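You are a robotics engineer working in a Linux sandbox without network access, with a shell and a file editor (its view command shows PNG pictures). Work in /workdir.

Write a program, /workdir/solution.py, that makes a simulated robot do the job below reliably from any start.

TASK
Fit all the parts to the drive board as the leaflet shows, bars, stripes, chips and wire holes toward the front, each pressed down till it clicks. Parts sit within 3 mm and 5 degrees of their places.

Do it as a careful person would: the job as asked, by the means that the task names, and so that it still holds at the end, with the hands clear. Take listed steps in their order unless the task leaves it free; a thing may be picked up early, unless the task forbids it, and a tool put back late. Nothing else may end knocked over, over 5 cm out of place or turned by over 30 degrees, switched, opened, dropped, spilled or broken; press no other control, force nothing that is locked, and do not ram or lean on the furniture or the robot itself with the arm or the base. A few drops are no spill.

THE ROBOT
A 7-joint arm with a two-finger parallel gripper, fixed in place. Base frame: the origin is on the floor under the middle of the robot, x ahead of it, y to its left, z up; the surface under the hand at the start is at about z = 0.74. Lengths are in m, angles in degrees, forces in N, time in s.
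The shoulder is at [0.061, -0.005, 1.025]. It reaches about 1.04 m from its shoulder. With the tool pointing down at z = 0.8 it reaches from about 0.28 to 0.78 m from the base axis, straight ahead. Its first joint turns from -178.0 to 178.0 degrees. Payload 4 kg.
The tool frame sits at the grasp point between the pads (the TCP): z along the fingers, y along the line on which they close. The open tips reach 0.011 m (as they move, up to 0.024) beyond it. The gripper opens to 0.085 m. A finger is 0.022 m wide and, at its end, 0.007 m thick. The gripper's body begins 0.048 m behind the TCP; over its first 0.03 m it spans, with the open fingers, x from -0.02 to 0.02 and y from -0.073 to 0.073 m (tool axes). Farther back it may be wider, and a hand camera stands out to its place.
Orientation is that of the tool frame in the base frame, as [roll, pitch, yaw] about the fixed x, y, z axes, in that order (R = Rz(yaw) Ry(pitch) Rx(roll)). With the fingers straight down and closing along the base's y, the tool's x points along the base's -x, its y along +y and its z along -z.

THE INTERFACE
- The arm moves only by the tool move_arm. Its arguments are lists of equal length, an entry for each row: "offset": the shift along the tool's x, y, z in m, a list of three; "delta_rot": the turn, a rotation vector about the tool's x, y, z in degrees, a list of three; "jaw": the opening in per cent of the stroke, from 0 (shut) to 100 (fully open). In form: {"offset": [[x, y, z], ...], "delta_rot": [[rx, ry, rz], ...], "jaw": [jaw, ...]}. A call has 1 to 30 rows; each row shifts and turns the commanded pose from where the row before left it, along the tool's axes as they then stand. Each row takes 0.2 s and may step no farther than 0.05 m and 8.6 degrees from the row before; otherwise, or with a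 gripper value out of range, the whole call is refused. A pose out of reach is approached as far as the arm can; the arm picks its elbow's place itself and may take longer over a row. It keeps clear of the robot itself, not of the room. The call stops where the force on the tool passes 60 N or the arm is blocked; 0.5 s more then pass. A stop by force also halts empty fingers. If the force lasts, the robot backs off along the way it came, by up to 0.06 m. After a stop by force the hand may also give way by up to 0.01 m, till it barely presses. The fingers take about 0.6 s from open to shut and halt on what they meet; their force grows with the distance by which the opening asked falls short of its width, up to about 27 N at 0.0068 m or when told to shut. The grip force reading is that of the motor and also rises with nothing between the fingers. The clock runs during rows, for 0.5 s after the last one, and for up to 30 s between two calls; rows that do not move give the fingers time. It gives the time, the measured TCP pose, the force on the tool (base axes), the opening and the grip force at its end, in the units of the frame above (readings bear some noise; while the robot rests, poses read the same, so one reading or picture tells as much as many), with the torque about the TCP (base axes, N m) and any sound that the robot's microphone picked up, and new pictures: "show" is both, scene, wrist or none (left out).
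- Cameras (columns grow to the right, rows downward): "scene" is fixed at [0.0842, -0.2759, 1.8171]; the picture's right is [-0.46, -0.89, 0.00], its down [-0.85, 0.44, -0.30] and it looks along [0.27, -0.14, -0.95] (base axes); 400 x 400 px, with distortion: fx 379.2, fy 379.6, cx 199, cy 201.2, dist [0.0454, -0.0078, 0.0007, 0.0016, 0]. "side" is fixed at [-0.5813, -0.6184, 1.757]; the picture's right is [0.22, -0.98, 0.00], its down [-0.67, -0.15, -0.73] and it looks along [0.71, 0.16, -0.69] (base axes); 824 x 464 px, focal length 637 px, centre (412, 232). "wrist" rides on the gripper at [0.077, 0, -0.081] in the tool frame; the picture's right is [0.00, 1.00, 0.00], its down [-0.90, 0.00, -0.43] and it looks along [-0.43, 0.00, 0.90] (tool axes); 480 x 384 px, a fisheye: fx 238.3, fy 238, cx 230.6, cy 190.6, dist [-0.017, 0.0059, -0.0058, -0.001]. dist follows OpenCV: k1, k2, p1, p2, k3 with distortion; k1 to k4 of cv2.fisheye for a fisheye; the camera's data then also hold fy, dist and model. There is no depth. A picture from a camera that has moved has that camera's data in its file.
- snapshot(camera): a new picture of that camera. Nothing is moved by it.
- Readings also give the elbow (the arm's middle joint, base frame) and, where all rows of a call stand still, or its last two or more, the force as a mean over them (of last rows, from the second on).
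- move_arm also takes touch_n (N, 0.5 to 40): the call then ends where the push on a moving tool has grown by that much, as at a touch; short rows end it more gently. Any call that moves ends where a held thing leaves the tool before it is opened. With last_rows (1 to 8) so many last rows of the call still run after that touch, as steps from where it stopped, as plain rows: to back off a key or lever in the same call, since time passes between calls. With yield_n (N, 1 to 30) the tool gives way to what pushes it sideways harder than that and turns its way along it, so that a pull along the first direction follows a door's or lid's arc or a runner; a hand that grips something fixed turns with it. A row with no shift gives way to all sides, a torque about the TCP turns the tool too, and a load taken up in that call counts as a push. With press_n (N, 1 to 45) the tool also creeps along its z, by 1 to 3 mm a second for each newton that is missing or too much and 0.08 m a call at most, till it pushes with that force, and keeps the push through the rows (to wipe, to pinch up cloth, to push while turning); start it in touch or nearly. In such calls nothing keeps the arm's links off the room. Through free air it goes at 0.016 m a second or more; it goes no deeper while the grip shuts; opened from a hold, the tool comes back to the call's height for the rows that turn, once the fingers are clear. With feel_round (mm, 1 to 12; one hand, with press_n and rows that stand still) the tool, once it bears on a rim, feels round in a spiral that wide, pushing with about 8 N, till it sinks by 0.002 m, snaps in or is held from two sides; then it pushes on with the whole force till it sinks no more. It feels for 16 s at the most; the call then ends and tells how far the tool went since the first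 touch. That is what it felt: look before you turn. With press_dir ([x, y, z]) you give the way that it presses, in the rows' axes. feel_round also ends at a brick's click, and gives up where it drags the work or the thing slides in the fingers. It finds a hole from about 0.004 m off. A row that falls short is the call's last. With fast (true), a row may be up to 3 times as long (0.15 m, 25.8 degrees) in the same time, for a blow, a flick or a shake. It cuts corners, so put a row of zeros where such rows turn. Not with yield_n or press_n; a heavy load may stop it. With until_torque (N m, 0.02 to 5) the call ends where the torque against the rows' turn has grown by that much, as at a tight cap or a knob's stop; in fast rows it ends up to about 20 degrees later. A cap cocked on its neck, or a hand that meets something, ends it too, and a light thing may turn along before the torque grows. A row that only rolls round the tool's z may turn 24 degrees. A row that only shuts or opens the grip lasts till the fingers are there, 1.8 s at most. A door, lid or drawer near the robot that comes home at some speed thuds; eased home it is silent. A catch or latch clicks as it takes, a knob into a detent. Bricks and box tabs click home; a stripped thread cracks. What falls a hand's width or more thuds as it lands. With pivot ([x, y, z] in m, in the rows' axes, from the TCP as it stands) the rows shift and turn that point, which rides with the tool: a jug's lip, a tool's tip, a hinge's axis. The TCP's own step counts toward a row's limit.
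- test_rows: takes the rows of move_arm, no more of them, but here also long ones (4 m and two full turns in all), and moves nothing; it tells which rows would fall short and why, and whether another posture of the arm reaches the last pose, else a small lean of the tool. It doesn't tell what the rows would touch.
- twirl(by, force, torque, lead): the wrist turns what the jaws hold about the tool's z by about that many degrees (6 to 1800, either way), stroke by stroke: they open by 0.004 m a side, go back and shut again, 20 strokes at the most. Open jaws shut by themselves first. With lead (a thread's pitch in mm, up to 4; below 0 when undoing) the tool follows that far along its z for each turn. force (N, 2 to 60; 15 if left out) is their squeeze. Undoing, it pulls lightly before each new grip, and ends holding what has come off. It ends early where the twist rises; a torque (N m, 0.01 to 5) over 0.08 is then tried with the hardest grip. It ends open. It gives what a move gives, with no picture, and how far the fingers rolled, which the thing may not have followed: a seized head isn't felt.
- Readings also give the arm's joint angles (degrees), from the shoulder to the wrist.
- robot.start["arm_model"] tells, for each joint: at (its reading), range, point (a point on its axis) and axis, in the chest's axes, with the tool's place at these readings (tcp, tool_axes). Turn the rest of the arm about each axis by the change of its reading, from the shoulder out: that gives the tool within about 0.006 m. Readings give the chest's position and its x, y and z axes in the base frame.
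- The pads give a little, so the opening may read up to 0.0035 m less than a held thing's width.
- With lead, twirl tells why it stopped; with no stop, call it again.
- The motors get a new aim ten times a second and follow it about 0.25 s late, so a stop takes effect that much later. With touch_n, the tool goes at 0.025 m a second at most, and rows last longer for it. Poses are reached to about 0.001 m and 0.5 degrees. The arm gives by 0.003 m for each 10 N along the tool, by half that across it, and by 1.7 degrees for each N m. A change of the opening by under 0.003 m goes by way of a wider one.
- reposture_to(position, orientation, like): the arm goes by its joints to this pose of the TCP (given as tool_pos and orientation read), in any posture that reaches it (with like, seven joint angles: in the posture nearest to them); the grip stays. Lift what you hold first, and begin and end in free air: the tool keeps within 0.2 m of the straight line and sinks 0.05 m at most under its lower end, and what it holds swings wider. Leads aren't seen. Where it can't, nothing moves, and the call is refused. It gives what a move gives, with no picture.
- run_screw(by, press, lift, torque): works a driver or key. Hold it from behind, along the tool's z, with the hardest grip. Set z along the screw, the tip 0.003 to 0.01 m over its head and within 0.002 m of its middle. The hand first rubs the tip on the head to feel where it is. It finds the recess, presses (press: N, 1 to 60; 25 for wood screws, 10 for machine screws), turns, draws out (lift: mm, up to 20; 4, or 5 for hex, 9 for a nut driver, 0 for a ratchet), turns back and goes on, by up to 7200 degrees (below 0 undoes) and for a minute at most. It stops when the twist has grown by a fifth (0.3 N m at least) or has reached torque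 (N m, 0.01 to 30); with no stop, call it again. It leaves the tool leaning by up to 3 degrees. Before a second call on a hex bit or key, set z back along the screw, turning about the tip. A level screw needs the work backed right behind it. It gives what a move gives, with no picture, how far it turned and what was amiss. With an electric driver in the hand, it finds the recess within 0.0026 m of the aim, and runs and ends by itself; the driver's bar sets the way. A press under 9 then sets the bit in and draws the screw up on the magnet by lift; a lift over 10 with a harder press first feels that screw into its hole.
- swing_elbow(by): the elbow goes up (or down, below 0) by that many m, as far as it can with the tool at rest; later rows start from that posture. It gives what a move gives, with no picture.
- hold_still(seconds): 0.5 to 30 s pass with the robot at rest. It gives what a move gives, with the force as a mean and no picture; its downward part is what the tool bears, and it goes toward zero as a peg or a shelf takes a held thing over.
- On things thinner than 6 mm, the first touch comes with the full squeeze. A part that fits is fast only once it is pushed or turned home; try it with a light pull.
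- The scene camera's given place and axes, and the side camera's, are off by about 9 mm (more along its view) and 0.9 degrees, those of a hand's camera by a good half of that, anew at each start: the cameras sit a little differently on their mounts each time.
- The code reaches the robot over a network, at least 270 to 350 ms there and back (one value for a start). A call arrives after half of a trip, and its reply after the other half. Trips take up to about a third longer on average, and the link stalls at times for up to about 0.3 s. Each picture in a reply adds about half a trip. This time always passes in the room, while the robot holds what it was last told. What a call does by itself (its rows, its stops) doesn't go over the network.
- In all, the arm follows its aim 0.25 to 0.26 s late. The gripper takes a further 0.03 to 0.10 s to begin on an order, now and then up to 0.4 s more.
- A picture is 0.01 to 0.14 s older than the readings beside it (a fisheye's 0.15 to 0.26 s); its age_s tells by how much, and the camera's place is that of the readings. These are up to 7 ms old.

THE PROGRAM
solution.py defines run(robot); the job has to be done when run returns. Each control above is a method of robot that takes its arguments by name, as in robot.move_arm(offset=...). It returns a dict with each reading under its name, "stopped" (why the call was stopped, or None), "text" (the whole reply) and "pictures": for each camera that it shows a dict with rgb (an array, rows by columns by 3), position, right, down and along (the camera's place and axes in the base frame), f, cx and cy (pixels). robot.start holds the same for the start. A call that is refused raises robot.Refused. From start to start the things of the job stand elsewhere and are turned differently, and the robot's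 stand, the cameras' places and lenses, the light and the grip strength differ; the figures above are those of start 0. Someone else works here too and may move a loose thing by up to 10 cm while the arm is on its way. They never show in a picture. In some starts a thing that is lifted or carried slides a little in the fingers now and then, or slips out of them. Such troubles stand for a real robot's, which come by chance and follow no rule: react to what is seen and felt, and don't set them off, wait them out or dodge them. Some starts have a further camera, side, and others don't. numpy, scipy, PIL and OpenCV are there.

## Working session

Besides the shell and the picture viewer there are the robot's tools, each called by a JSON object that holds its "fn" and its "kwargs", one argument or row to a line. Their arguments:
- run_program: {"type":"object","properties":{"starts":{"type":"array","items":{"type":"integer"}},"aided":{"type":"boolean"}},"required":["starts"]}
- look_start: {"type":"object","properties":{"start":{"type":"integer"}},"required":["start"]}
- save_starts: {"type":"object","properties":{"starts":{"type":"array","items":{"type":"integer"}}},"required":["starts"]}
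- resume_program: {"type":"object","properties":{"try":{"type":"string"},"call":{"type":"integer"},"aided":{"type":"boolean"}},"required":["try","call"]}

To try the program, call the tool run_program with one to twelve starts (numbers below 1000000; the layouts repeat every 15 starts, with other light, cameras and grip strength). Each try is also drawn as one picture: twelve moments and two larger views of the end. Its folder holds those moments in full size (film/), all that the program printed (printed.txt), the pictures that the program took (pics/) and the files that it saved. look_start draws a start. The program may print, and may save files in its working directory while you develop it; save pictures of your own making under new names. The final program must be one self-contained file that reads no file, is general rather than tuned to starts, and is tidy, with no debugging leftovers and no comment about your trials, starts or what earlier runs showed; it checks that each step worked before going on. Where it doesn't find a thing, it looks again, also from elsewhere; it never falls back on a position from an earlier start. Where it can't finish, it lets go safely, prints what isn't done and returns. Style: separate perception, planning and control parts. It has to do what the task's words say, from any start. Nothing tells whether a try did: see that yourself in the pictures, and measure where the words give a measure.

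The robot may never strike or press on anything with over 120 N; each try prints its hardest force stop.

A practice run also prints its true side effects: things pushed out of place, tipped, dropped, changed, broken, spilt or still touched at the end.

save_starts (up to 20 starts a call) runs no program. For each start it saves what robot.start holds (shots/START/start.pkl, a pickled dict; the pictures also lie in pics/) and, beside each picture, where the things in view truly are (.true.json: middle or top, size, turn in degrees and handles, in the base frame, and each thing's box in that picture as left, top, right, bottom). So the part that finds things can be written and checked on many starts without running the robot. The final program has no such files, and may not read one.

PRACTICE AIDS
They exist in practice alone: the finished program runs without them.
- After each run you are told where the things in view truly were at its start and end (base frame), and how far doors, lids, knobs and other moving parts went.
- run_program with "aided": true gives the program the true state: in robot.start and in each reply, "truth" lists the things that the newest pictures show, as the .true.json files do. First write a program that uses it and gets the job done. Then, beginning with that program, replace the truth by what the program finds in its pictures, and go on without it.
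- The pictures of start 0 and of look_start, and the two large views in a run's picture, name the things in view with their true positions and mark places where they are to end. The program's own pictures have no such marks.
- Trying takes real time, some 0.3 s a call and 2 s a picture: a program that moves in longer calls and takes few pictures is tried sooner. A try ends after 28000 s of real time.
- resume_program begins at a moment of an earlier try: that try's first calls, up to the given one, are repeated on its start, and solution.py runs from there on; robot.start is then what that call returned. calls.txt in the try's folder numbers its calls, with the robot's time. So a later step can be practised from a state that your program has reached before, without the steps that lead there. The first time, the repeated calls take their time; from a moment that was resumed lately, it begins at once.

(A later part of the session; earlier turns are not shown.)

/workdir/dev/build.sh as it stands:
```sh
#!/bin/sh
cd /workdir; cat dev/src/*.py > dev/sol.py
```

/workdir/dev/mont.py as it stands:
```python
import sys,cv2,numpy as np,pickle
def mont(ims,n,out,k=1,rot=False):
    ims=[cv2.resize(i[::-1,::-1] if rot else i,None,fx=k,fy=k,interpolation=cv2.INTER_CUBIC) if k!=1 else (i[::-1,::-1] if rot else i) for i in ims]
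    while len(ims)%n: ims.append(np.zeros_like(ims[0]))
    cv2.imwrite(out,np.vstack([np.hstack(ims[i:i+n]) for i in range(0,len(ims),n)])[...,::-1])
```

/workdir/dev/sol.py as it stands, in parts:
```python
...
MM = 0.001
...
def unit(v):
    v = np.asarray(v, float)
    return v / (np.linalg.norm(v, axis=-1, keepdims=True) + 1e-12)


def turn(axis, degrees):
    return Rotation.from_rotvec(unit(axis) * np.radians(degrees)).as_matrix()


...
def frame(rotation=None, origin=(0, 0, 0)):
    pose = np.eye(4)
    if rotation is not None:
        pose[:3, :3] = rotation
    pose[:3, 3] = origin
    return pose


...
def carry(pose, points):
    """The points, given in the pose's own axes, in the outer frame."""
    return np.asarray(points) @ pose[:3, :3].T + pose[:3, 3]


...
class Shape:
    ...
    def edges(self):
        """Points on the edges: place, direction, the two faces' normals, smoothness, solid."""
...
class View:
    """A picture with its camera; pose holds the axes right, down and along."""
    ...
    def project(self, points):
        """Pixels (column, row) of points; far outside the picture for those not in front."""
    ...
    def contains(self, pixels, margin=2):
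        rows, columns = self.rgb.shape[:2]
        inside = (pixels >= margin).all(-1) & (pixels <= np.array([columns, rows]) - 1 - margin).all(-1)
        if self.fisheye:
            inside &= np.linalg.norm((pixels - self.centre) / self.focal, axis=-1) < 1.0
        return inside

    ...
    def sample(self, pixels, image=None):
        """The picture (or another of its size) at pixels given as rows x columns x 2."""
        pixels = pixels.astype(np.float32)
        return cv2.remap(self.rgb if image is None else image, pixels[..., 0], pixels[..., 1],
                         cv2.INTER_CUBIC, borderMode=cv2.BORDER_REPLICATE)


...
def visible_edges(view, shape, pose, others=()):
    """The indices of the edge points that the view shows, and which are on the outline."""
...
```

View /workdir/start0/pics/000_side.png

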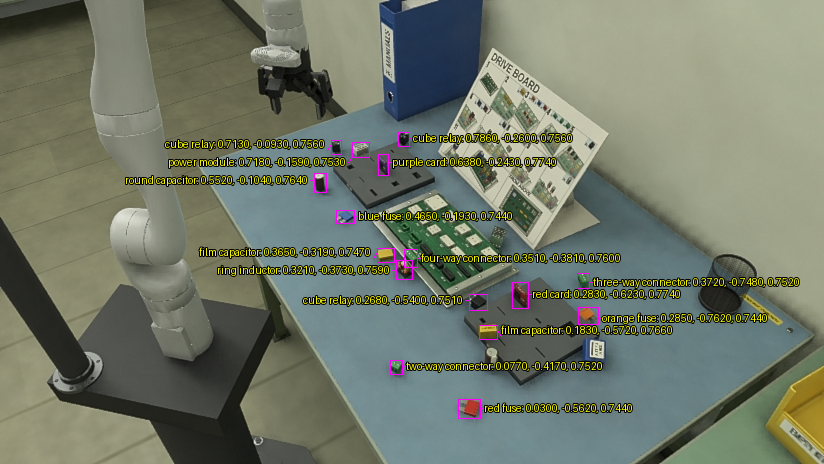

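View /workdir/v/a.png

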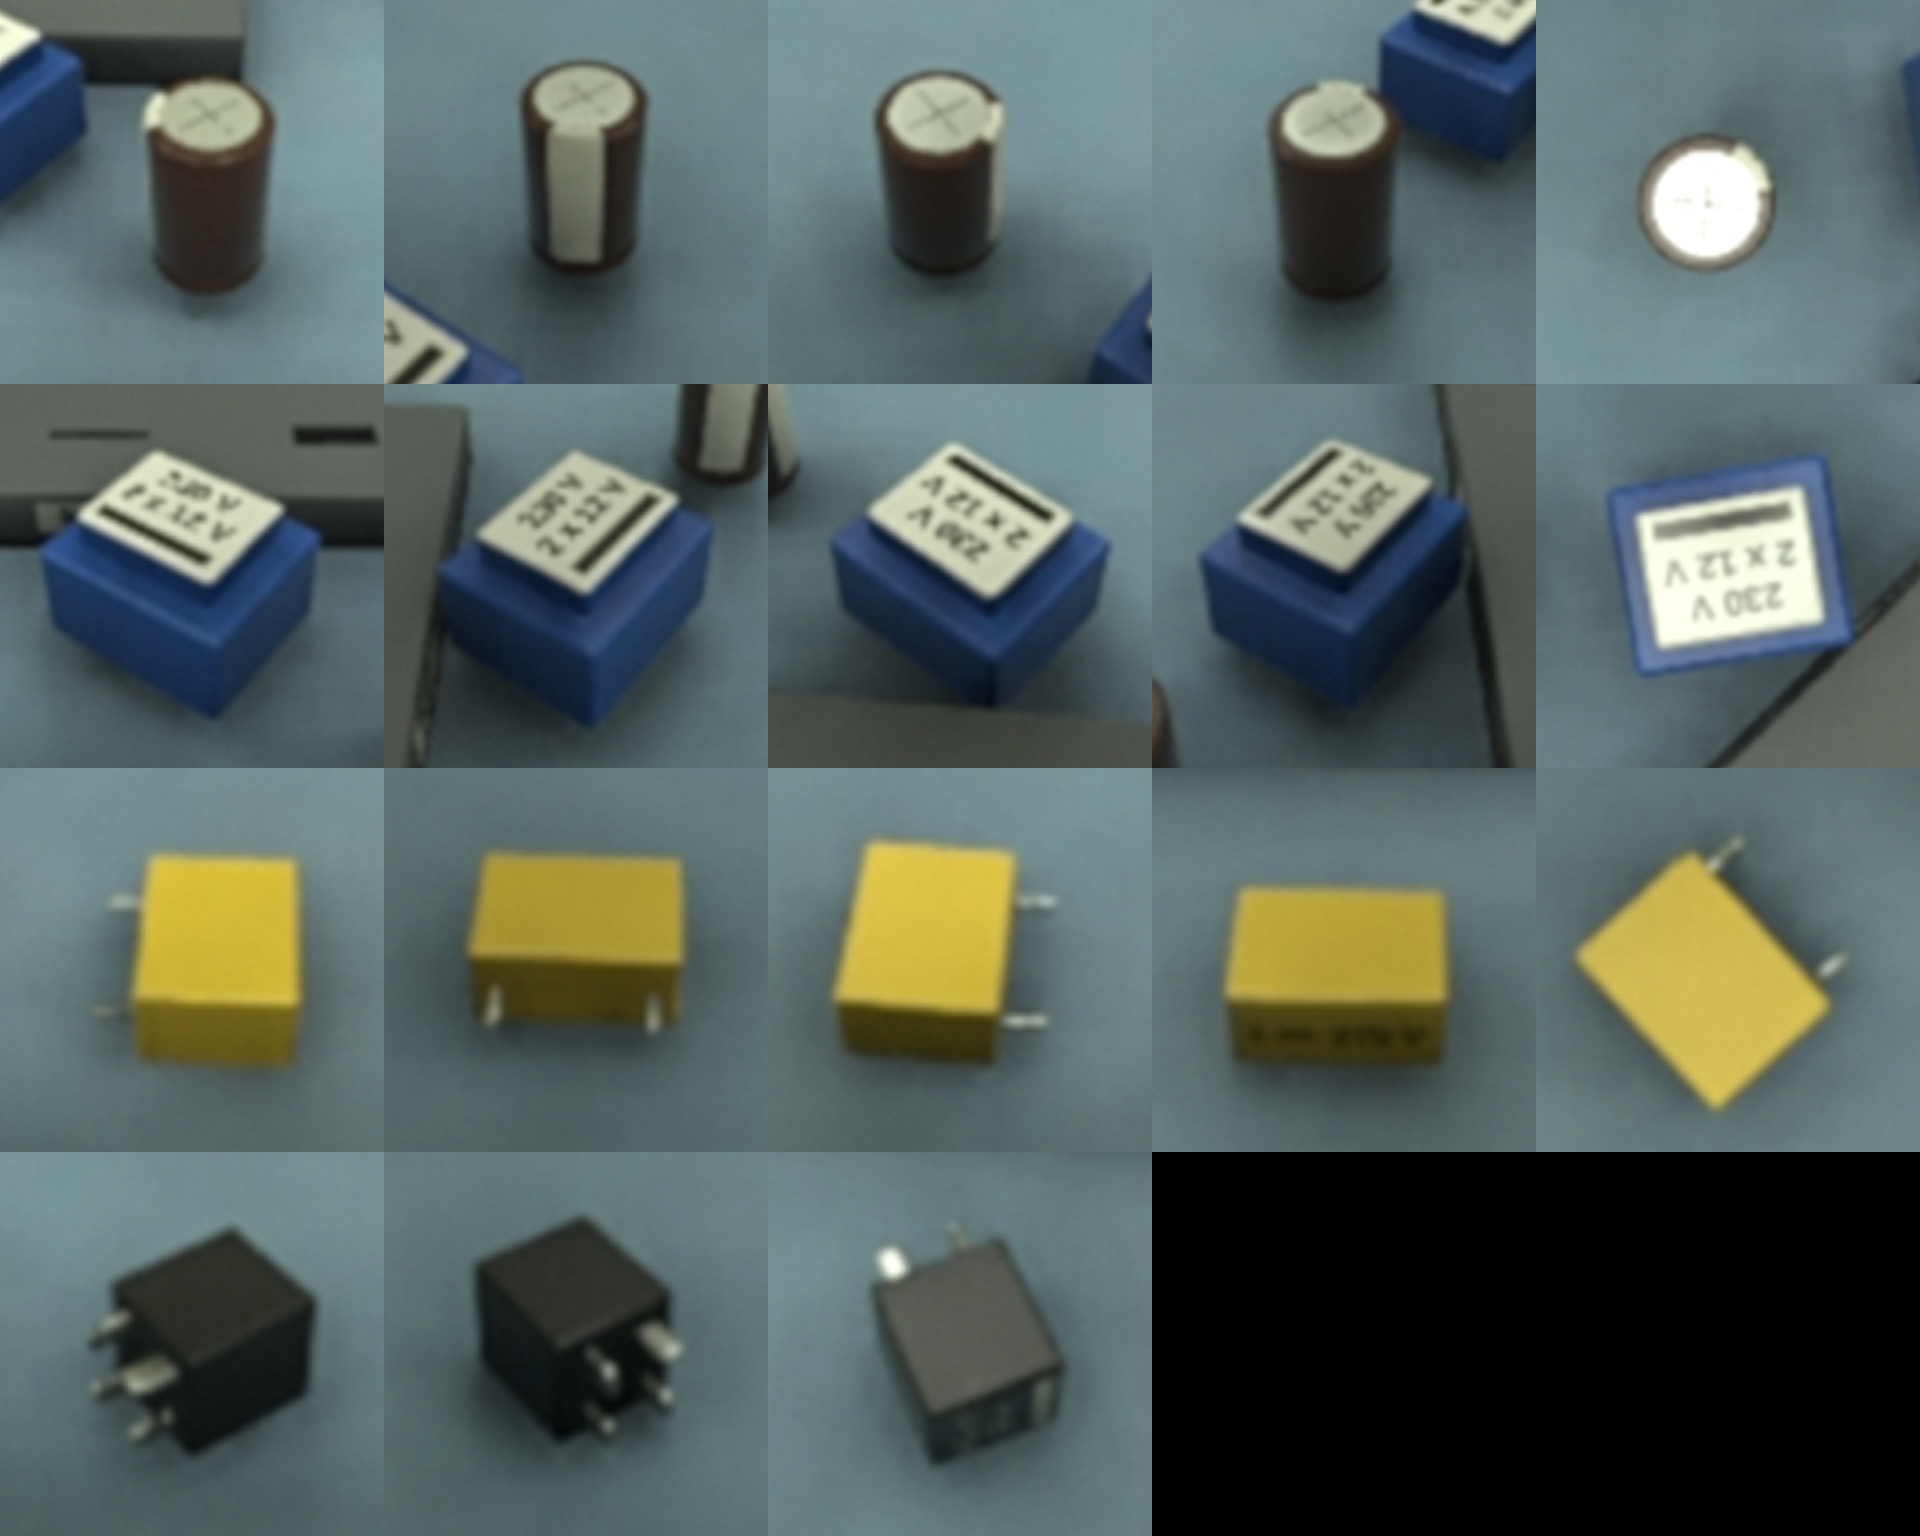

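View /workdir/v/b.png

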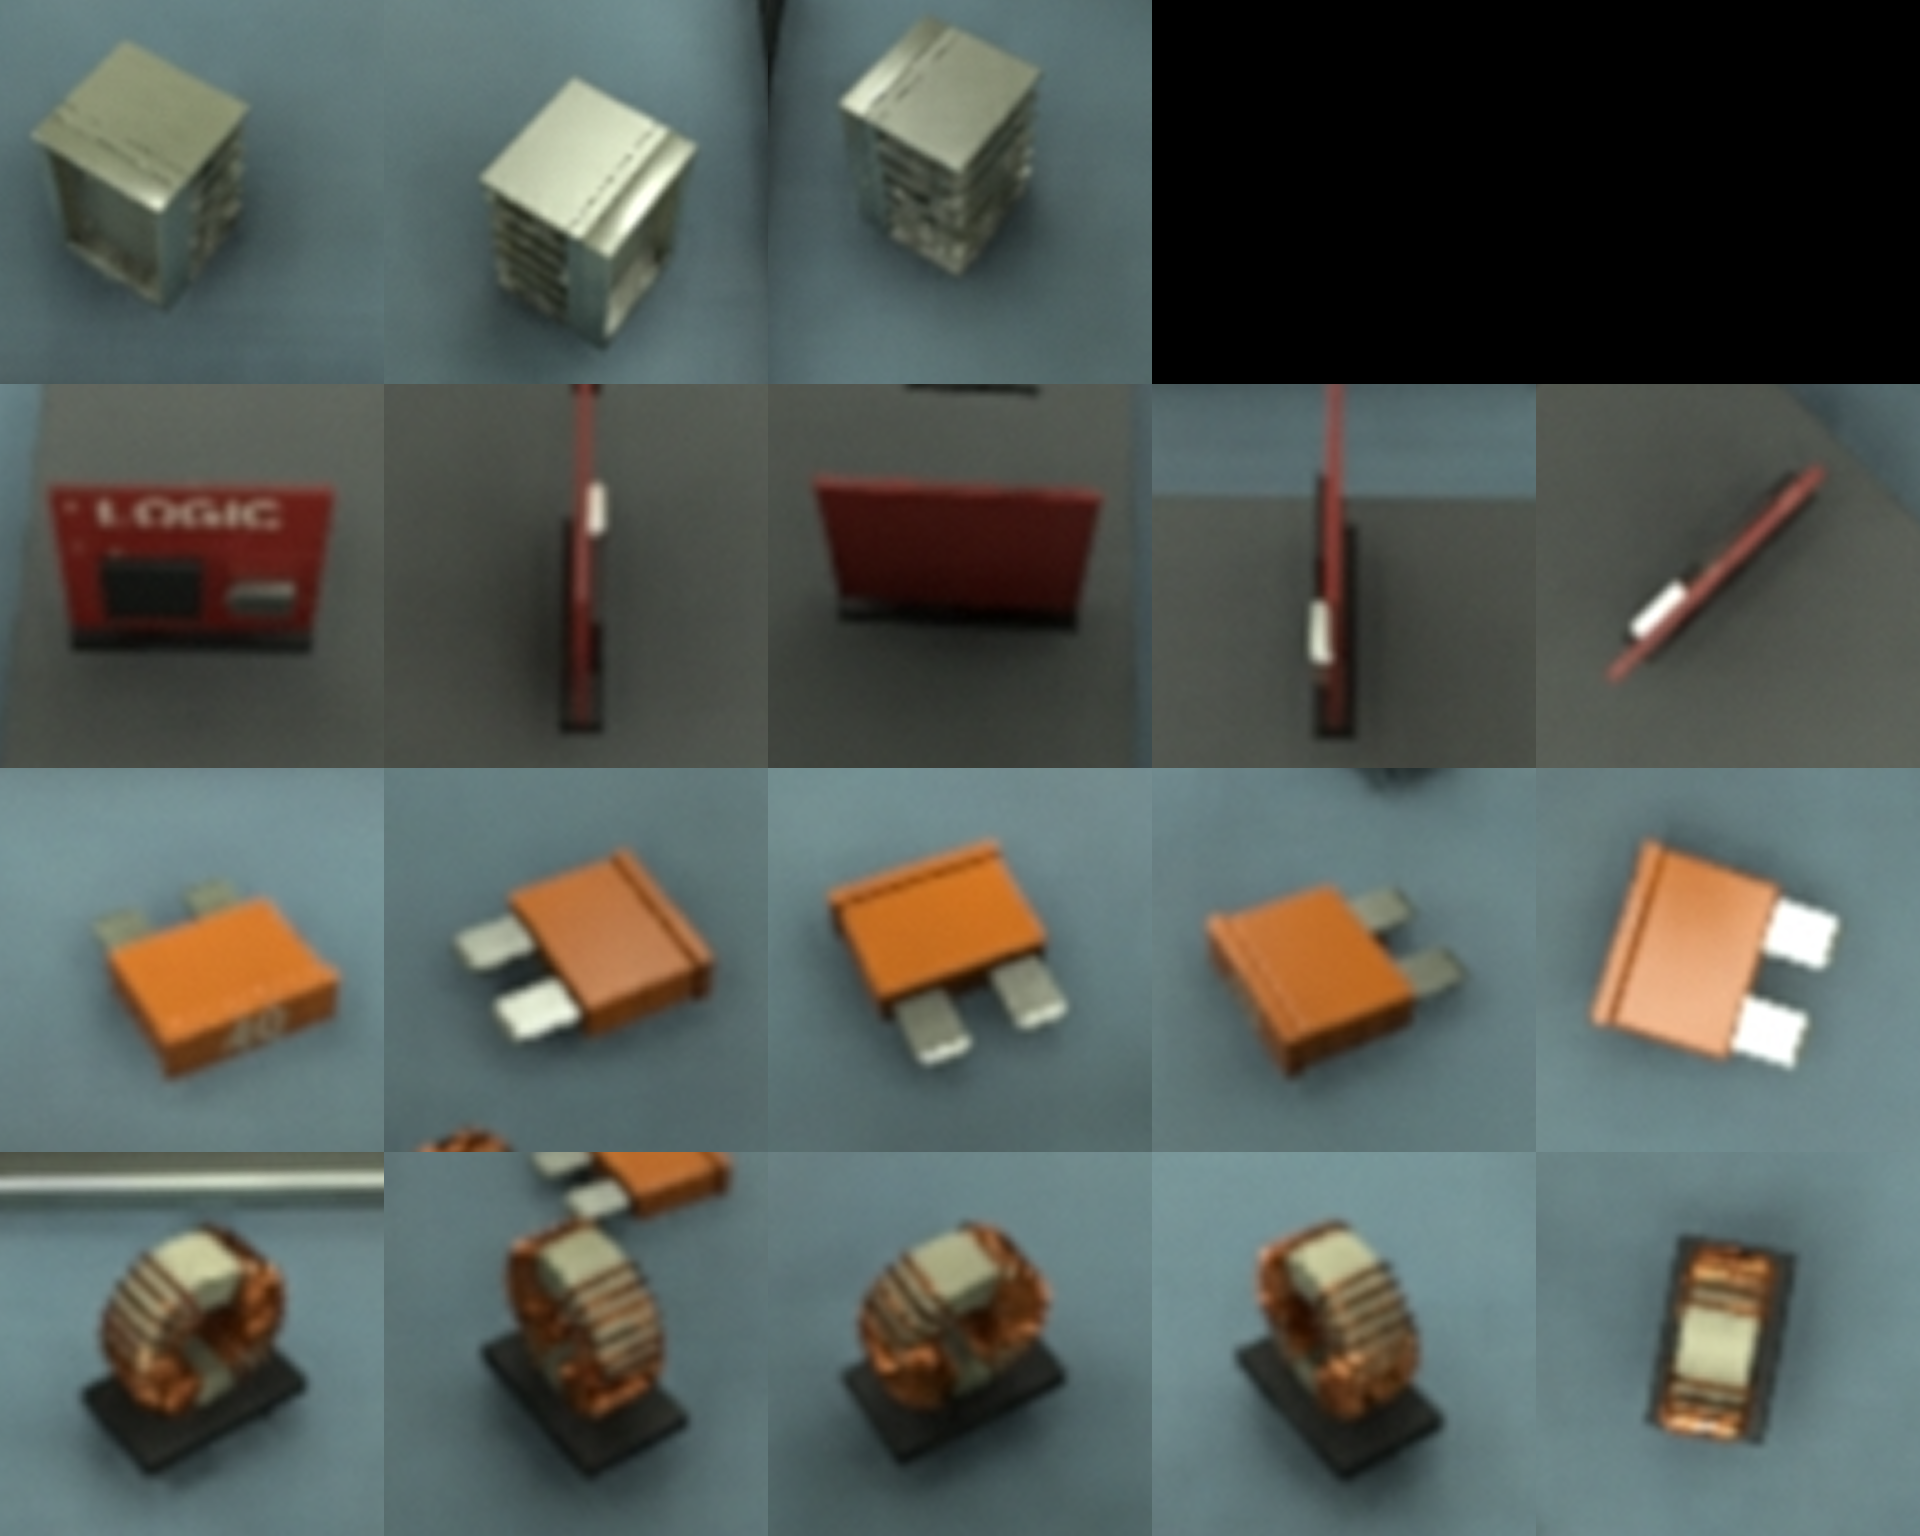

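View /workdir/v/c.png

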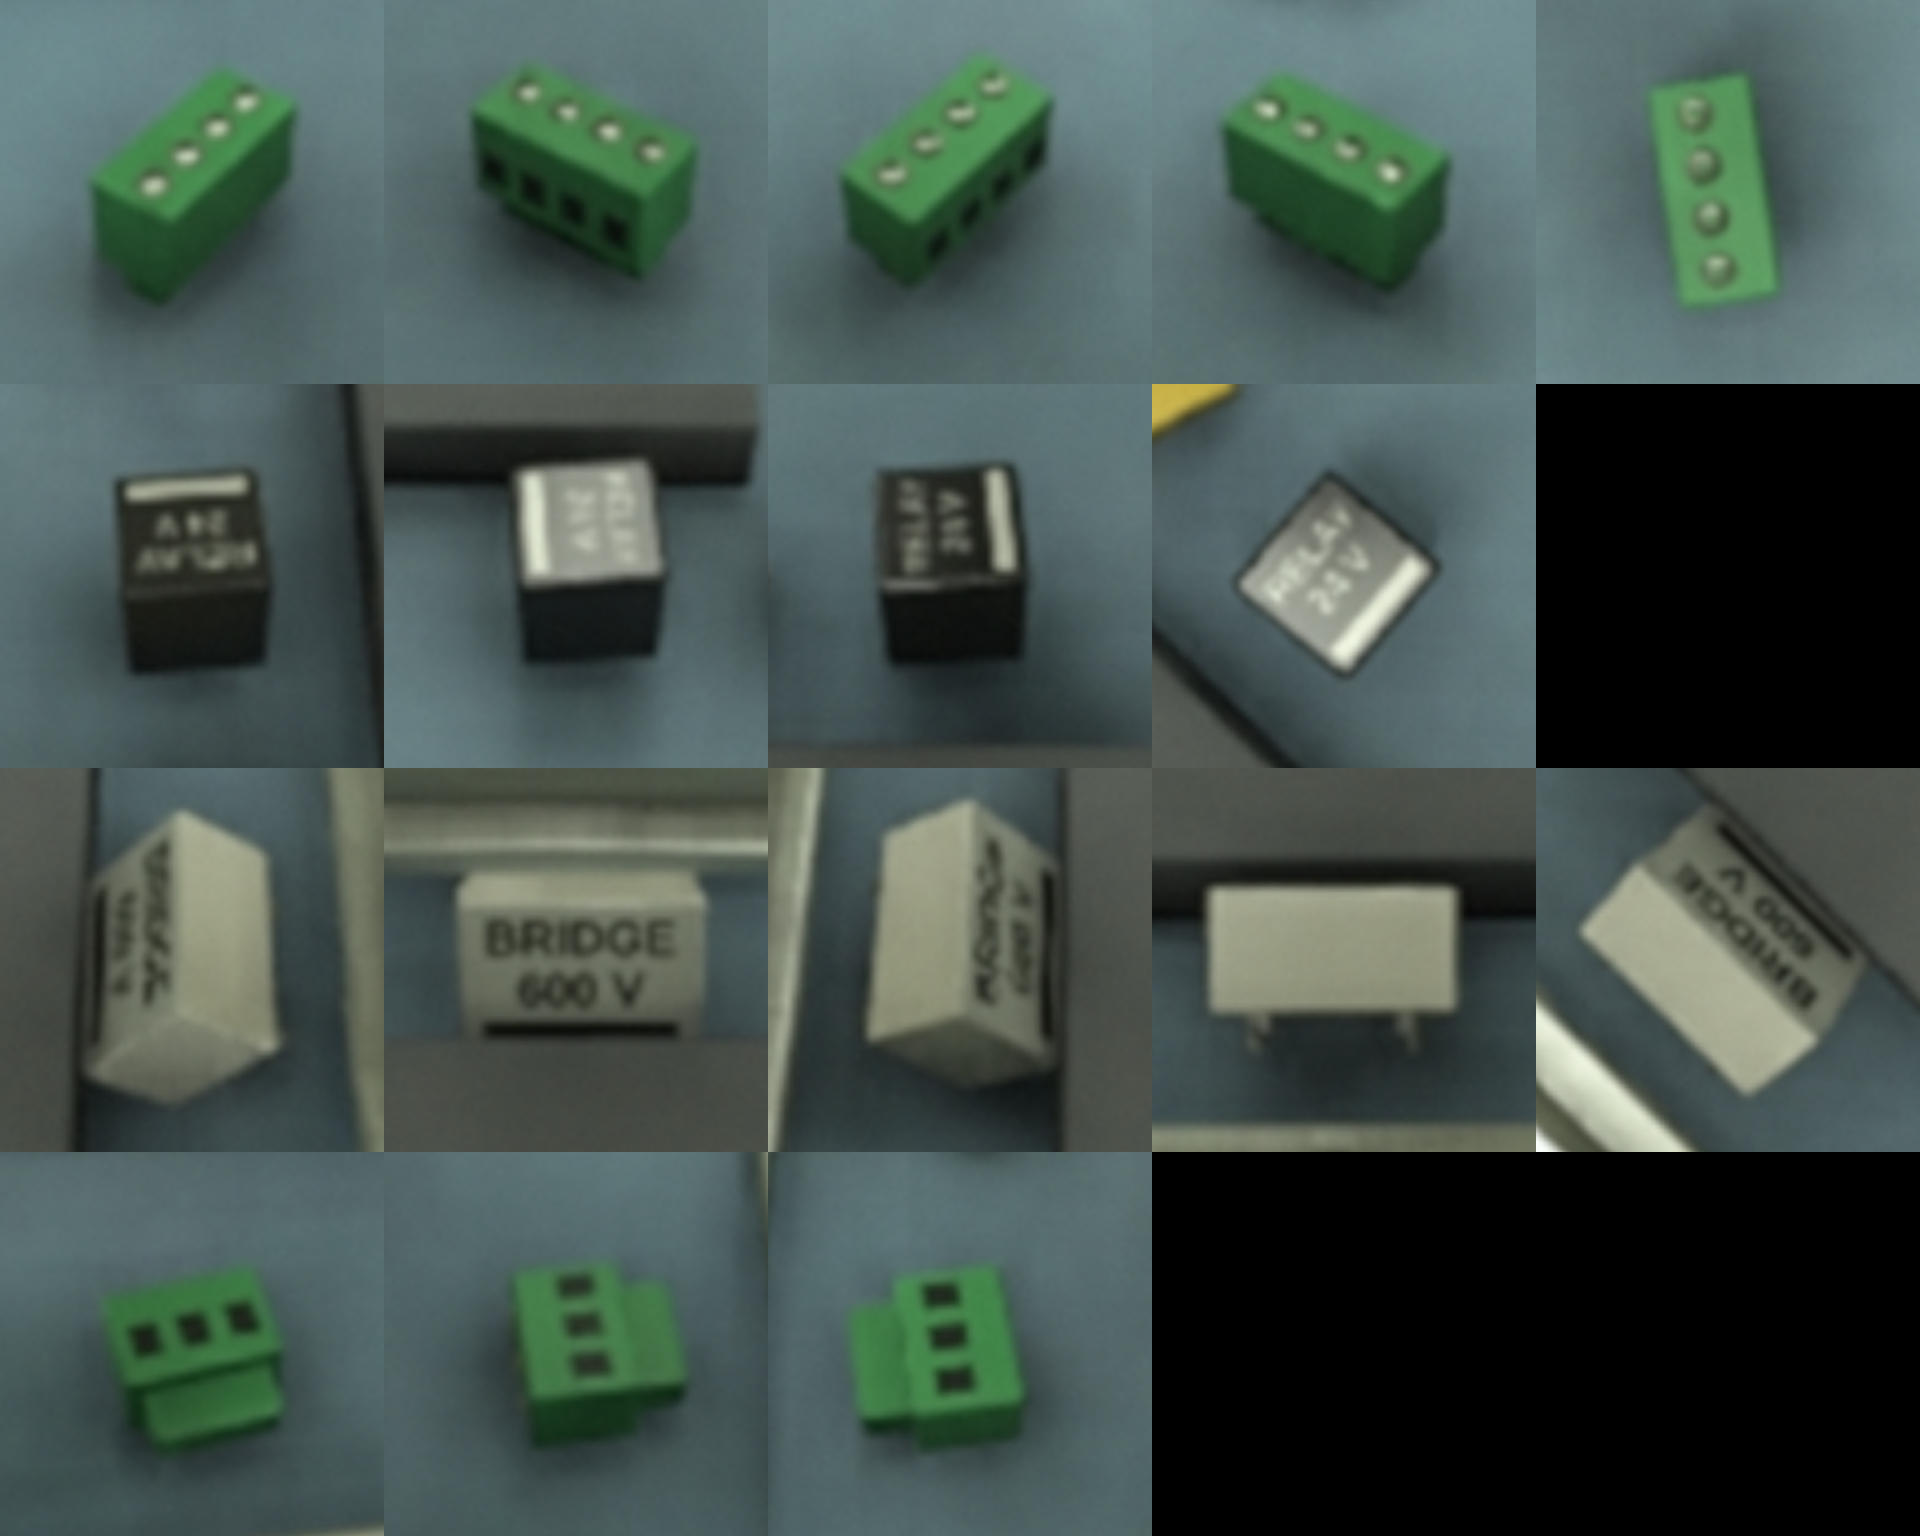

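```bash
cd /workdir && ls -la v runs runs/005_start12 shots/12 shots/12/pics && cat shots/12/pics/000_scene.true.json | head -60
```

```text
runs:
total 32
drwxr-xr-x 8 agent agent 4096 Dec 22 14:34 .
drwxr-xr-x 8 agent agent 4096 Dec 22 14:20 ..
drwxr-xr-x 3 agent agent 4096 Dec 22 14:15 002_start3
drwxr-xr-x 4 agent agent 4096 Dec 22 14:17 003_start12
drwxr-xr-x 4 agent agent 4096 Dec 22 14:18 004_start12
drwxr-xr-x 4 agent agent 4096 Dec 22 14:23 005_start12
drwxr-xr-x 4 agent agent 4096 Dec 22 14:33 006_start12
drwxr-xr-x 4 agent agent 4096 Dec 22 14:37 007_start12

runs/005_start12:
total 13536
drwxr-xr-x 4 agent agent     4096 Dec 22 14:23 .
drwxr-xr-x 8 agent agent     4096 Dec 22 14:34 ..
-rw-r--r-- 1 agent agent     1017 Jan  1  1970 calls.txt
drwxr-xr-x 2 agent agent     4096 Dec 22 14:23 film
-rw-r--r-- 1 agent agent  1073092 Jan  1  1970 film.png
-rw-r--r-- 1 agent agent 12753686 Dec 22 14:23 log.pkl
drwxr-xr-x 2 agent agent     4096 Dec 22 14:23 pics
-rw-r--r-- 1 agent agent     7793 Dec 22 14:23 printed.txt
-rw-r--r-- 1 agent agent     3476 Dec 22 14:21 solution.py

shots/12:
total 2148
drwxr-xr-x  3 agent agent    4096 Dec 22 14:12 .
drwxr-xr-x 17 agent agent    4096 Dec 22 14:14 ..
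drwxr-xr-x  2 agent agent    4096 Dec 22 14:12 pics
-rw-r--r--  1 agent agent 2183244 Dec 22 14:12 start.pkl

shots/12/pics:
total 960
drwxr-xr-x 2 agent agent   4096 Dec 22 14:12 .
drwxr-xr-x 3 agent agent   4096 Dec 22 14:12 ..
-rw-r--r-- 1 agent agent    273 Jan  1  1970 000_scene.json
-rw-r--r-- 1 agent agent 209128 Jan  1  1970 000_scene.png
-rw-r--r-- 1 agent agent   2808 Jan  1  1970 000_scene.true.json
-rw-r--r-- 1 agent agent    199 Jan  1  1970 000_side.json
-rw-r--r-- 1 agent agent 502463 Jan  1  1970 000_side.png
-rw-r--r-- 1 agent agent   2812 Jan  1  1970 000_side.true.json
-rw-r--r-- 1 agent agent    269 Jan  1  1970 000_wrist.json
-rw-r--r-- 1 agent agent 232370 Jan  1  1970 000_wrist.png
-rw-r--r-- 1 agent agent   2804 Jan  1  1970 000_wrist.true.json

v:
total 16980
drwxr-xr-x 2 agent agent    4096 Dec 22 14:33 .
drwxr-xr-x 8 agent agent    4096 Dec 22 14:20 ..
-rw-r--r-- 1 agent agent 1337174 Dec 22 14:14 0_scene.png
-rw-r--r-- 1 agent agent 1581181 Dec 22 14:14 0_side.png
-rw-r--r-- 1 agent agent 1622976 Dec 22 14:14 0_wrist.png
-rw-r--r-- 1 agent agent 1966786 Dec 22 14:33 a.png
-rw-r--r-- 1 agent agent 3407546 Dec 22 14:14 allscene.png
-rw-r--r-- 1 agent agent 3857842 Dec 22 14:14 allwrist.png
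-rw-r--r-- 1 agent agent 1837237 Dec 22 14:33 b.png
-rw-r--r-- 1 agent agent 1747476 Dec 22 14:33 c.png
-rw-r--r-- 1 agent agent     282 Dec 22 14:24 cal12.pkl
{"time_s": 0.0, "things": [{"name": "film capacitor", "centre": [0.54, -0.359, 0.747], "size": [0.032, 0.015, 0.031], "yaw": -3.0, "tilt": 90, "foot_top_z": [0.74, 0.755], "box": [73, 254, 84, 265]}, {"name": "film capacitor", "centre": [0.454, 0.498, 0.747], "size": [0.032, 0.015, 0.031], "yaw": 72.0, "tilt": 90, "foot_top_z": [0.74, 0.755], "box": [317, 161, 327, 170]}, {"name": "red fuse", "centre": [0.443, -0.051, 0.744], "size": [0.029, 0.009, 0.033], "yaw": 90.0, "tilt": 88, "foot_top_z": [0.739, 0.749], "box": [158, 200, 168, 212]}, {"name": "blue fuse", "centre": [0.379, 0.376, 0.744], "size": [0.029, 0.009, 0.033], "yaw": 82.0, "tilt": 88, "foot_top_z": [0.739, 0.749], "box": [275, 149, 285, 160]}, {"name": "orange fuse", "centre": [0.397, 0.055, 0.744], "size": [0.029, 0.009, 0.033], "yaw": -63.0, "tilt": 88, "foot_top_z": [0.739, 0.749], "box": [183, 178, 195, 190]}, {"name": "three-way connector", "centre": [0.683, -0.005, 0.747], "size": [0.025, 0.015, 0.025], "yaw": -82.0, "tilt": 90, "foot_top_z": [0.74, 0.755], "box": [190, 268, 200, 277]}, {"name": "two-way connector", "centre": [0.689, 0.054, 0.752], "size": [0.017, 0.015, 0.025], "yaw": -131.0, "tilt": 0, "foot_top_z": [0.74, 0.765], "box": [210, 266, 216, 272]}, {"name": "four-way connector", "centre": [0.385, 0.289, 0.752], "size": [0.032, 0.015, 0.025], "yaw": 143.0, "tilt": 0, "foot_top_z": [0.74, 0.765], "box": [252, 156, 260, 167]}, {"name": "cube relay", "centre": [0.505, 0.499, 0.756], "size": [0.022, 0.022, 0.031], "yaw": 95.0, "tilt": 0, "foot_top_z": [0.74, 0.771], "box": [322, 174, 333, 183]}, {"name": "cube relay", "centre": [0.657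, -0.348, 0.751], "size": [0.022, 0.022, 0.031], "yaw": 125.0, "tilt": 90, "foot_top_z": [0.74, 0.762], "box": [84, 288, 95, 299]}, {"name": "cube relay", "centre": [0.582, 0.512, 0.756], "size": [0.022, 0.022, 0.031], "yaw": -116.0, "tilt": 0, "foot_top_z": [0.74, 0.771], "box": [334, 196, 344, 204]}, {"name": "red card", "centre": [0.605, -0.144, 0.774], "size": [0.04, 0.007, 0.047], "yaw": -90.0, "tilt": 0, "foot_top_z": [0.751, 0.798], "box": [139, 258, 153, 263]}, {"name": "purple card", "centre": [0.573, 0.38, 0.774], "size": [0.04, 0.007, 0.047], "yaw": -90.0, "tilt": 0, "foot_top_z": [0.751, 0.798], "box": [293, 205, 307, 211]}, {"name": "ring inductor", "centre": [0.406, 0.121, 0.759], "size": [0.032, 0.02, 0.039], "yaw": 125.0, "tilt": 0, "foot_top_z": [0.74, 0.779], "box": [204, 177, 214, 187]}, {"name": "power module", "centre": [0.558, 0.273, 0.753], "size": [0.036, 0.024, 0.025], "yaw": 180.0, "tilt": 51, "foot_top_z": [0.736, 0.77], "box": [260, 206, 272, 219]}, {"name": "round capacitor", "centre": [0.694, 0.516, 0.764], "size": [0.025, 0.025, 0.047], "yaw": -22.0, "tilt": 0, "foot_top_z": [0.74, 0.787], "box": [345, 228, 358, 237]}]}
```

```bash
cd /workdir && ls v && cat dev/ba2.py && python3 -c "
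import pickle
L=pickle.load(open('runs/005_start12/log.pkl','rb'))
import numpy as np
for i,l in enumerate(L): print(i,np.round(l['tool_pos'],3),l['orientation'],l['grip_width'])
"
```

```text
0_scene.png
0_side.png
0_wrist.png
a.png
allscene.png
allwrist.png
b.png
c.png
cal12.pkl
import sys; sys.path.insert(0,'dev')
from mont import *; from camu import *
from base import *
from scipy.optimize import least_squares
from scipy.ndimage import map_coordinates
L=pickle.load(open('runs/003_start12/log.pkl','rb'))[:9]+pickle.load(open('runs/005_start12/log.pkl','rb'))[:16]
C=[l['pictures']['wrist'] for l in L]
px=lambda x,y:((x*0.0002-0.17),(0.1-y*0.0002))
H={}
def add(n,pts,dx=0,dy=0):
    for i,p in enumerate(pts):
        x,y=px(*p); H[f'{n}{i}']=np.array([0.557+y+dy,0.090-x-dx,0.773])
add('T',[(297,189),(389,189),(268,313),(420,311)]); add('L',[(585,206),(696,206),(585,268),(696,268)])
for k,d in enumerate([0,201,404]): add(f'K{k}_',[(285+d,495),(345+d,495),(285+d,550),(345+d,550)])
add('C1_',[(880,507),(1002,507)]); add('C2_',[(1102,506),(1223,506)]); add('C4_',[(1065,244),(1115,244)]); add('C3_',[(845,244),(895,244)])
add('U',[(1302,196),(1424,195),(1302,258),(1424,257)]); add('SL',[(151,207),(153,500),(156,790)]); add('SR',[(1552,207),(1552,500),(1552,792)])
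names=list(H); P=np.array([H[n] for n in names])
def camc(c,h,dv=np.zeros(6)):
    d=dict(c); R=Rc(c); d['position']=c['position']+R@(h[:3]+dv[:3]); R=R@Rot.from_rotvec(h[3:]+dv[3:]).as_matrix()
    d['right'],d['down'],d['along']=R.T; return d
G=[c['rgb'].astype(float).mean(2) for c in C]
def measure(ci,c,p,win):
    g=np.arange(-win,win+1e-9,0.0002); X,Y=np.meshgrid(g,g)
    for it in range(4):
        Q=p+np.stack([X,Y,X*0],-1); uv=proj(c,Q)
        if uv.min()<3 or uv[...,0].max()>476 or uv[...,1].max()>380: return None
        v=map_coordinates(G[ci],[uv[...,1],uv[...,0]],order=1)
        m=np.hypot(X,Y)<win; hi=np.percentile(v[m],75)
        if hi<120: return None
        w=np.clip(hi*0.93-v,0,None)*m
        if w.max()<25: return None
        w=w**1.5
        p=p+np.array([(w*X).sum(),(w*Y).sum(),0])/w.sum()
    ring=(np.hypot(X,Y)>win*0.92)&m
    if v[ring].min()<hi*0.7: return None
    return proj(c,p)
h=np.zeros(6)
for rnd in range(5):
    obs=[]
    for ci,c in enumerate(C):
        if rnd==0 and ci>12: continue
        if rnd==1 and ci>16: continue
        cc=camc(c,h)
        for j,p in enumerate(P):
            if (cc['position']-p)[2]/np.linalg.norm(cc['position']-p)<0.75: continue
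            uv=measure(ci,cc,p,0.0042)
            if uv is not None: obs.append((ci,j,*uv))
    obs=np.array(obs); ci=obs[:,0].astype(int); pj=obs[:,1].astype(int)
    def res(x,dv=None):
        Pp=x[6:6+P.size].reshape(-1,3); r=np.zeros((len(obs),2))
        for i in set(ci): r[ci==i]=proj(camc(C[i],x[:6],np.zeros(6) if dv is None else dv[i]),Pp[pj[ci==i]])-obs[ci==i,2:]
        return np.r_[r.ravel(),x[:3]/0.005*0.2,x[3:6]/0.01*0.2,(Pp-P).ravel()]
    s=least_squares(res,np.r_[h,P.ravel()],loss='soft_l1',f_scale=0.3,x_scale=1e-3)
    h=s.x[:6];P=s.x[6:].reshape(-1,3); r=s.fun[:2*len(obs)].reshape(-1,2)
    print(len(obs),np.median(abs(r)),(h[:3]*1000).round(2),np.degrees(h[3:]).round(2))
for i in sorted(set(ci)): print(i,(ci==i).sum(),np.median(r[ci==i],0).round(2),(1.48*np.median(abs(r[ci==i]-np.median(r[ci==i],0)),0)).round(2))
o=(P[names.index('SL1')]+P[names.index('SR1')])/2; ex=P[names.index('SR1')]-P[names.index('SL1')]; yaw=np.degrees(np.arctan2(ex[1],ex[0])); print(o,yaw)
Q=(P-o)@Rz(yaw)
for n,q,p in zip(names,Q,P): print(n,(q[:2]*1000).round(2),round(p[2]*1000,2),(pj==names.index(n)).sum())
pickle.dump((h,o,yaw),open('v/cal12.pkl','wb'))
print('----')
n=len(C)
def res2(x,intr=True):
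    Pp=x[6:6+P.size].reshape(-1,3); dv=x[6+P.size:6+P.size+6*n].reshape(n,6); k=x[-4:]; r=np.zeros((len(obs),2))
    for i in set(ci):
        c=camc(C[i],x[:6],dv[i]); c['f']=c['f']*(1+k[0]); c['fy']=c['fy']*(1+k[0]); c['cx']+=k[1]*100; c['cy']+=k[2]*100; c['dist']=c['dist']+[k[3],0,0,0]
        r[ci==i]=proj(c,Pp[pj[ci==i]])-obs[ci==i,2:]
    return np.r_[r.ravel(),(dv[:,:3]/0.0003*0.15).ravel(),(dv[:,3:]/0.001*0.15).ravel(),k*KW]
for KW in [1e4,1]:
    s=least_squares(res2,np.r_[h,P.ravel(),np.zeros(6*n+4)],loss='soft_l1',f_scale=0.3,x_scale=1e-3,max_nfev=15)
    r=s.fun[:2*len(obs)]; print(s.cost,np.median(abs(r))*1.48,(s.x[:3]*1000).round(2),np.degrees(s.x[3:6]).round(2),s.x[-4:])
    if KW>1: s0=s
dv=s0.x[6+P.size:-4].reshape(n,6)
for i in range(n):
    R=Rc(C[i]); d=np.array([0.557,0.09,0.773])-C[i]['position']; w=R@dv[i,3:]
    mv=np.array(L[i]['tool_pos'])-L[i-1]['tool_pos']
    print(i,(R@dv[i,:3]*1000).round(2),np.degrees(w).round(2),'at target',((R@dv[i,:3]+np.cross(w,d))*1000).round(2),'mv',mv.round(2),L[i]['joint angles'])
P=s0.x[6:6+P.size].reshape(-1,3)
o=(P[names.index('SL1')]+P[names.index('SR1')])/2; ex=P[names.index('SR2')]-P[names.index('SL2')]; yaw=np.degrees(np.arctan2(ex[1],ex[0])); print(o,yaw)
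Q=(P-o)@Rz(yaw)
print('; '.join(f'{n} {q[0]*1000:.2f} {q[1]*1000:.2f} {p[2]*1000:.1f}' for n,q,p in zip(names,Q,P)))
0 [0.596 0.01  0.848] [179.9, -9.9, -179.9] 0.0852
1 [0.582 0.09  0.853] [179.9, 0.2, 180.0] 0.0852
2 [0.595 0.171 0.847] [180.0, -10.1, 180.0] 0.0852
3 [0.532 0.089 0.928] [179.8, 10.0, 179.9] 0.0852
4 [ 0.556 -0.03   0.85 ] [180.0, -10.0, 89.9] 0.0852
5 [0.557 0.064 0.855] [-180.0, -0.1, 89.9] 0.0852
6 [0.555 0.13  0.85 ] [-179.9, -10.0, 89.9] 0.0852
7 [0.557 0.061 0.93 ] [180.0, -10.1, 89.9] 0.0852
8 [0.517 0.009 0.849] [179.9, -9.7, 0.2] 0.0852
9 [0.53  0.089 0.853] [-180.0, 0.0, 0.2] 0.0852
10 [0.517 0.17  0.85 ] [179.9, -9.8, -0.1] 0.0852
11 [0.53  0.087 0.928] [180.0, -9.9, -0.1] 0.0852
12 [0.558 0.049 0.848] [179.9, -10.0, -89.8] 0.0852
13 [0.557 0.115 0.853] [179.9, 0.1, -89.8] 0.0852
14 [0.556 0.208 0.848] [-179.9, -10.0, -90.1] 0.0852
15 [0.558 0.118 0.925] [-179.8, -9.9, -90.1] 0.0852
16 [0.549 0.16  0.83 ] [-180.0, -0.1, -179.9] 0.0852
17 [0.549 0.16  0.83 ] [-180.0, -0.1, -179.9] 0.0511
18 [0.549 0.16  0.83 ] [-180.0, -0.1, -179.9] 0.0341
19 [0.549 0.16  0.83 ] [-180.0, -0.1, -179.9] 0.0252
20 [0.549 0.16  0.83 ] [-180.0, -0.1, -179.9] 0.0173
21 [0.549 0.16  0.83 ] [-180.0, -0.1, -179.9] 0.0081
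22 [0.549 0.16  0.83 ] [-180.0, -0.1, -179.9] 0.0002
```

View /workdir/v/allscene.png

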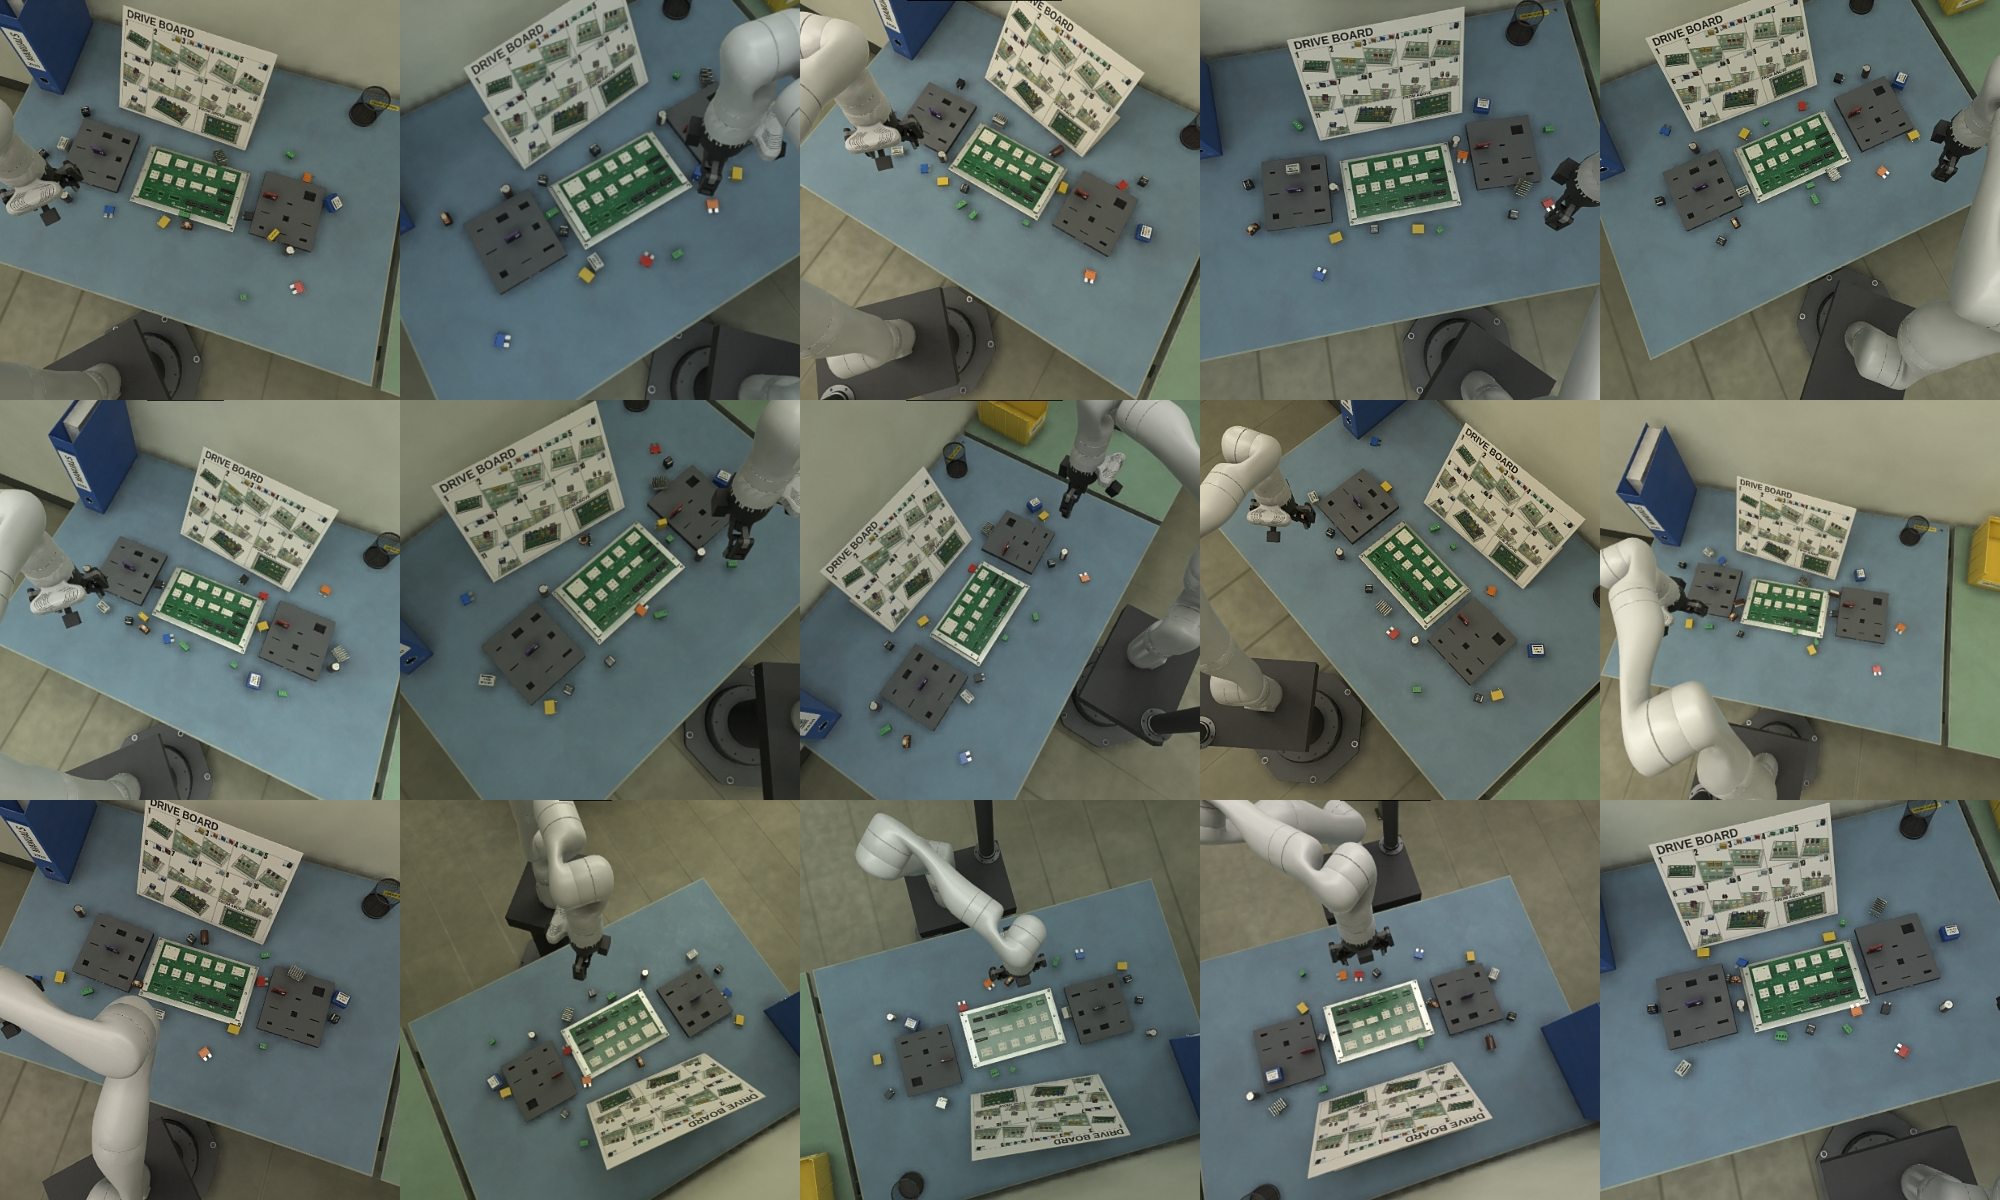

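```bash
cd /workdir && cat > dev/d.py <<'EOF'
import sys,pickle,time; sys.path.insert(0,'/workdir/dev')
import os; os.system('sh /workdir/dev/build.sh')
from sol import *
from mont import mont
np.set_printoptions(suppress=True,linewidth=170,precision=3)
def rpy(o): return Rotation.from_euler('xyz',o,degrees=True).as_matrix()
H12=frame(Rotation.from_rotvec([0.42,0.44,0.25],degrees=True).as_matrix(),np.array([-0.52,1.89,0.62])*MM)
B12=frame(turn(Z,-90),(0.558,0.0897,0.74))
def load(p): return pickle.load(open(f'/workdir/runs/{p}/log.pkl','rb'))
def mkview(l,H=H12):
    v=View(l['pictures']['wrist'],frame(rpy(l['orientation']),l['tool_pos']),l['grip_width']); v.pose=v.given@H; return v
def save(n,im): cv2.imwrite(f'/workdir/v/{n}.png',np.clip(im,0,255).astype(np.uint8)[...,::-1])
def rect(v,P,xr,yr,z,res):
    xs=np.arange(xr[0],xr[1],res); ys=np.arange(yr[1],yr[0],-res); A,Bb=np.meshgrid(xs,ys)
    p=carry(P,np.stack([A,Bb,A*0+z],-1)*MM); uv=v.project(p); return v.sample(uv),v.contains(uv)
class Virt:
    def __init__(s,v,P,half=0.032,n=384):
        z=unit(P-v.eye); x=np.cross(z,Z)
        if np.linalg.norm(x)<0.2: x=-v.pose[:3,0]+z*(z@v.pose[:3,0])
        x=unit(x); y=np.cross(z,x); g=np.linspace(-half,half,n); A,Bb=np.meshgrid(g,g)
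        s.im=np.ascontiguousarray(np.clip(v.sample(v.project(P+A[...,None]*x+Bb[...,None]*y)),0,255).astype(np.uint8))
        s.v,s.P,s.x,s.y,s.z,s.half,s.n=v,P,x,y,z,half,n
    def px(s,Q):
        d=Q-s.v.eye; Q=s.v.eye+d*(np.linalg.norm(s.P-s.v.eye)/(d@s.z))[:,None]-s.P
        return (np.stack([Q@s.x,Q@s.y],1)/s.half+1)/2*(s.n-1)
    def dots(s,Q,c=(255,0,255),r=1):
        for p in s.px(Q):
            if np.abs(p).max()<1e4: cv2.circle(s.im,(int(p[0]*16),int(p[1]*16)),int(r*16),c,-1,cv2.LINE_AA,4)
        return s
    def shape(s,sh,pose,c=(255,0,255)):
        i,_=visible_edges(s.v,sh,pose); return s.dots(carry(pose,sh.edges[0][i]),c)
    def text(s,t): cv2.putText(s.im,t,(3,14),0,0.45,(255,255,0),1,cv2.LINE_AA); return s
EOF
python3 - <<'EOF'
import sys; sys.path.insert(0,'dev')
from d import *
L=load('005_start12'); V=[mkview(l) for l in L]
a=rect(V[7],B12,(-175,175),(-105,105),33,0.2)[0]
save('t',a)
mont([np.clip(V[i].rgb,0,255).astype(np.uint8) for i in (0,2,8,10)],2,'v/u.png',2,True)
EOF
```

```text
(no output)
```

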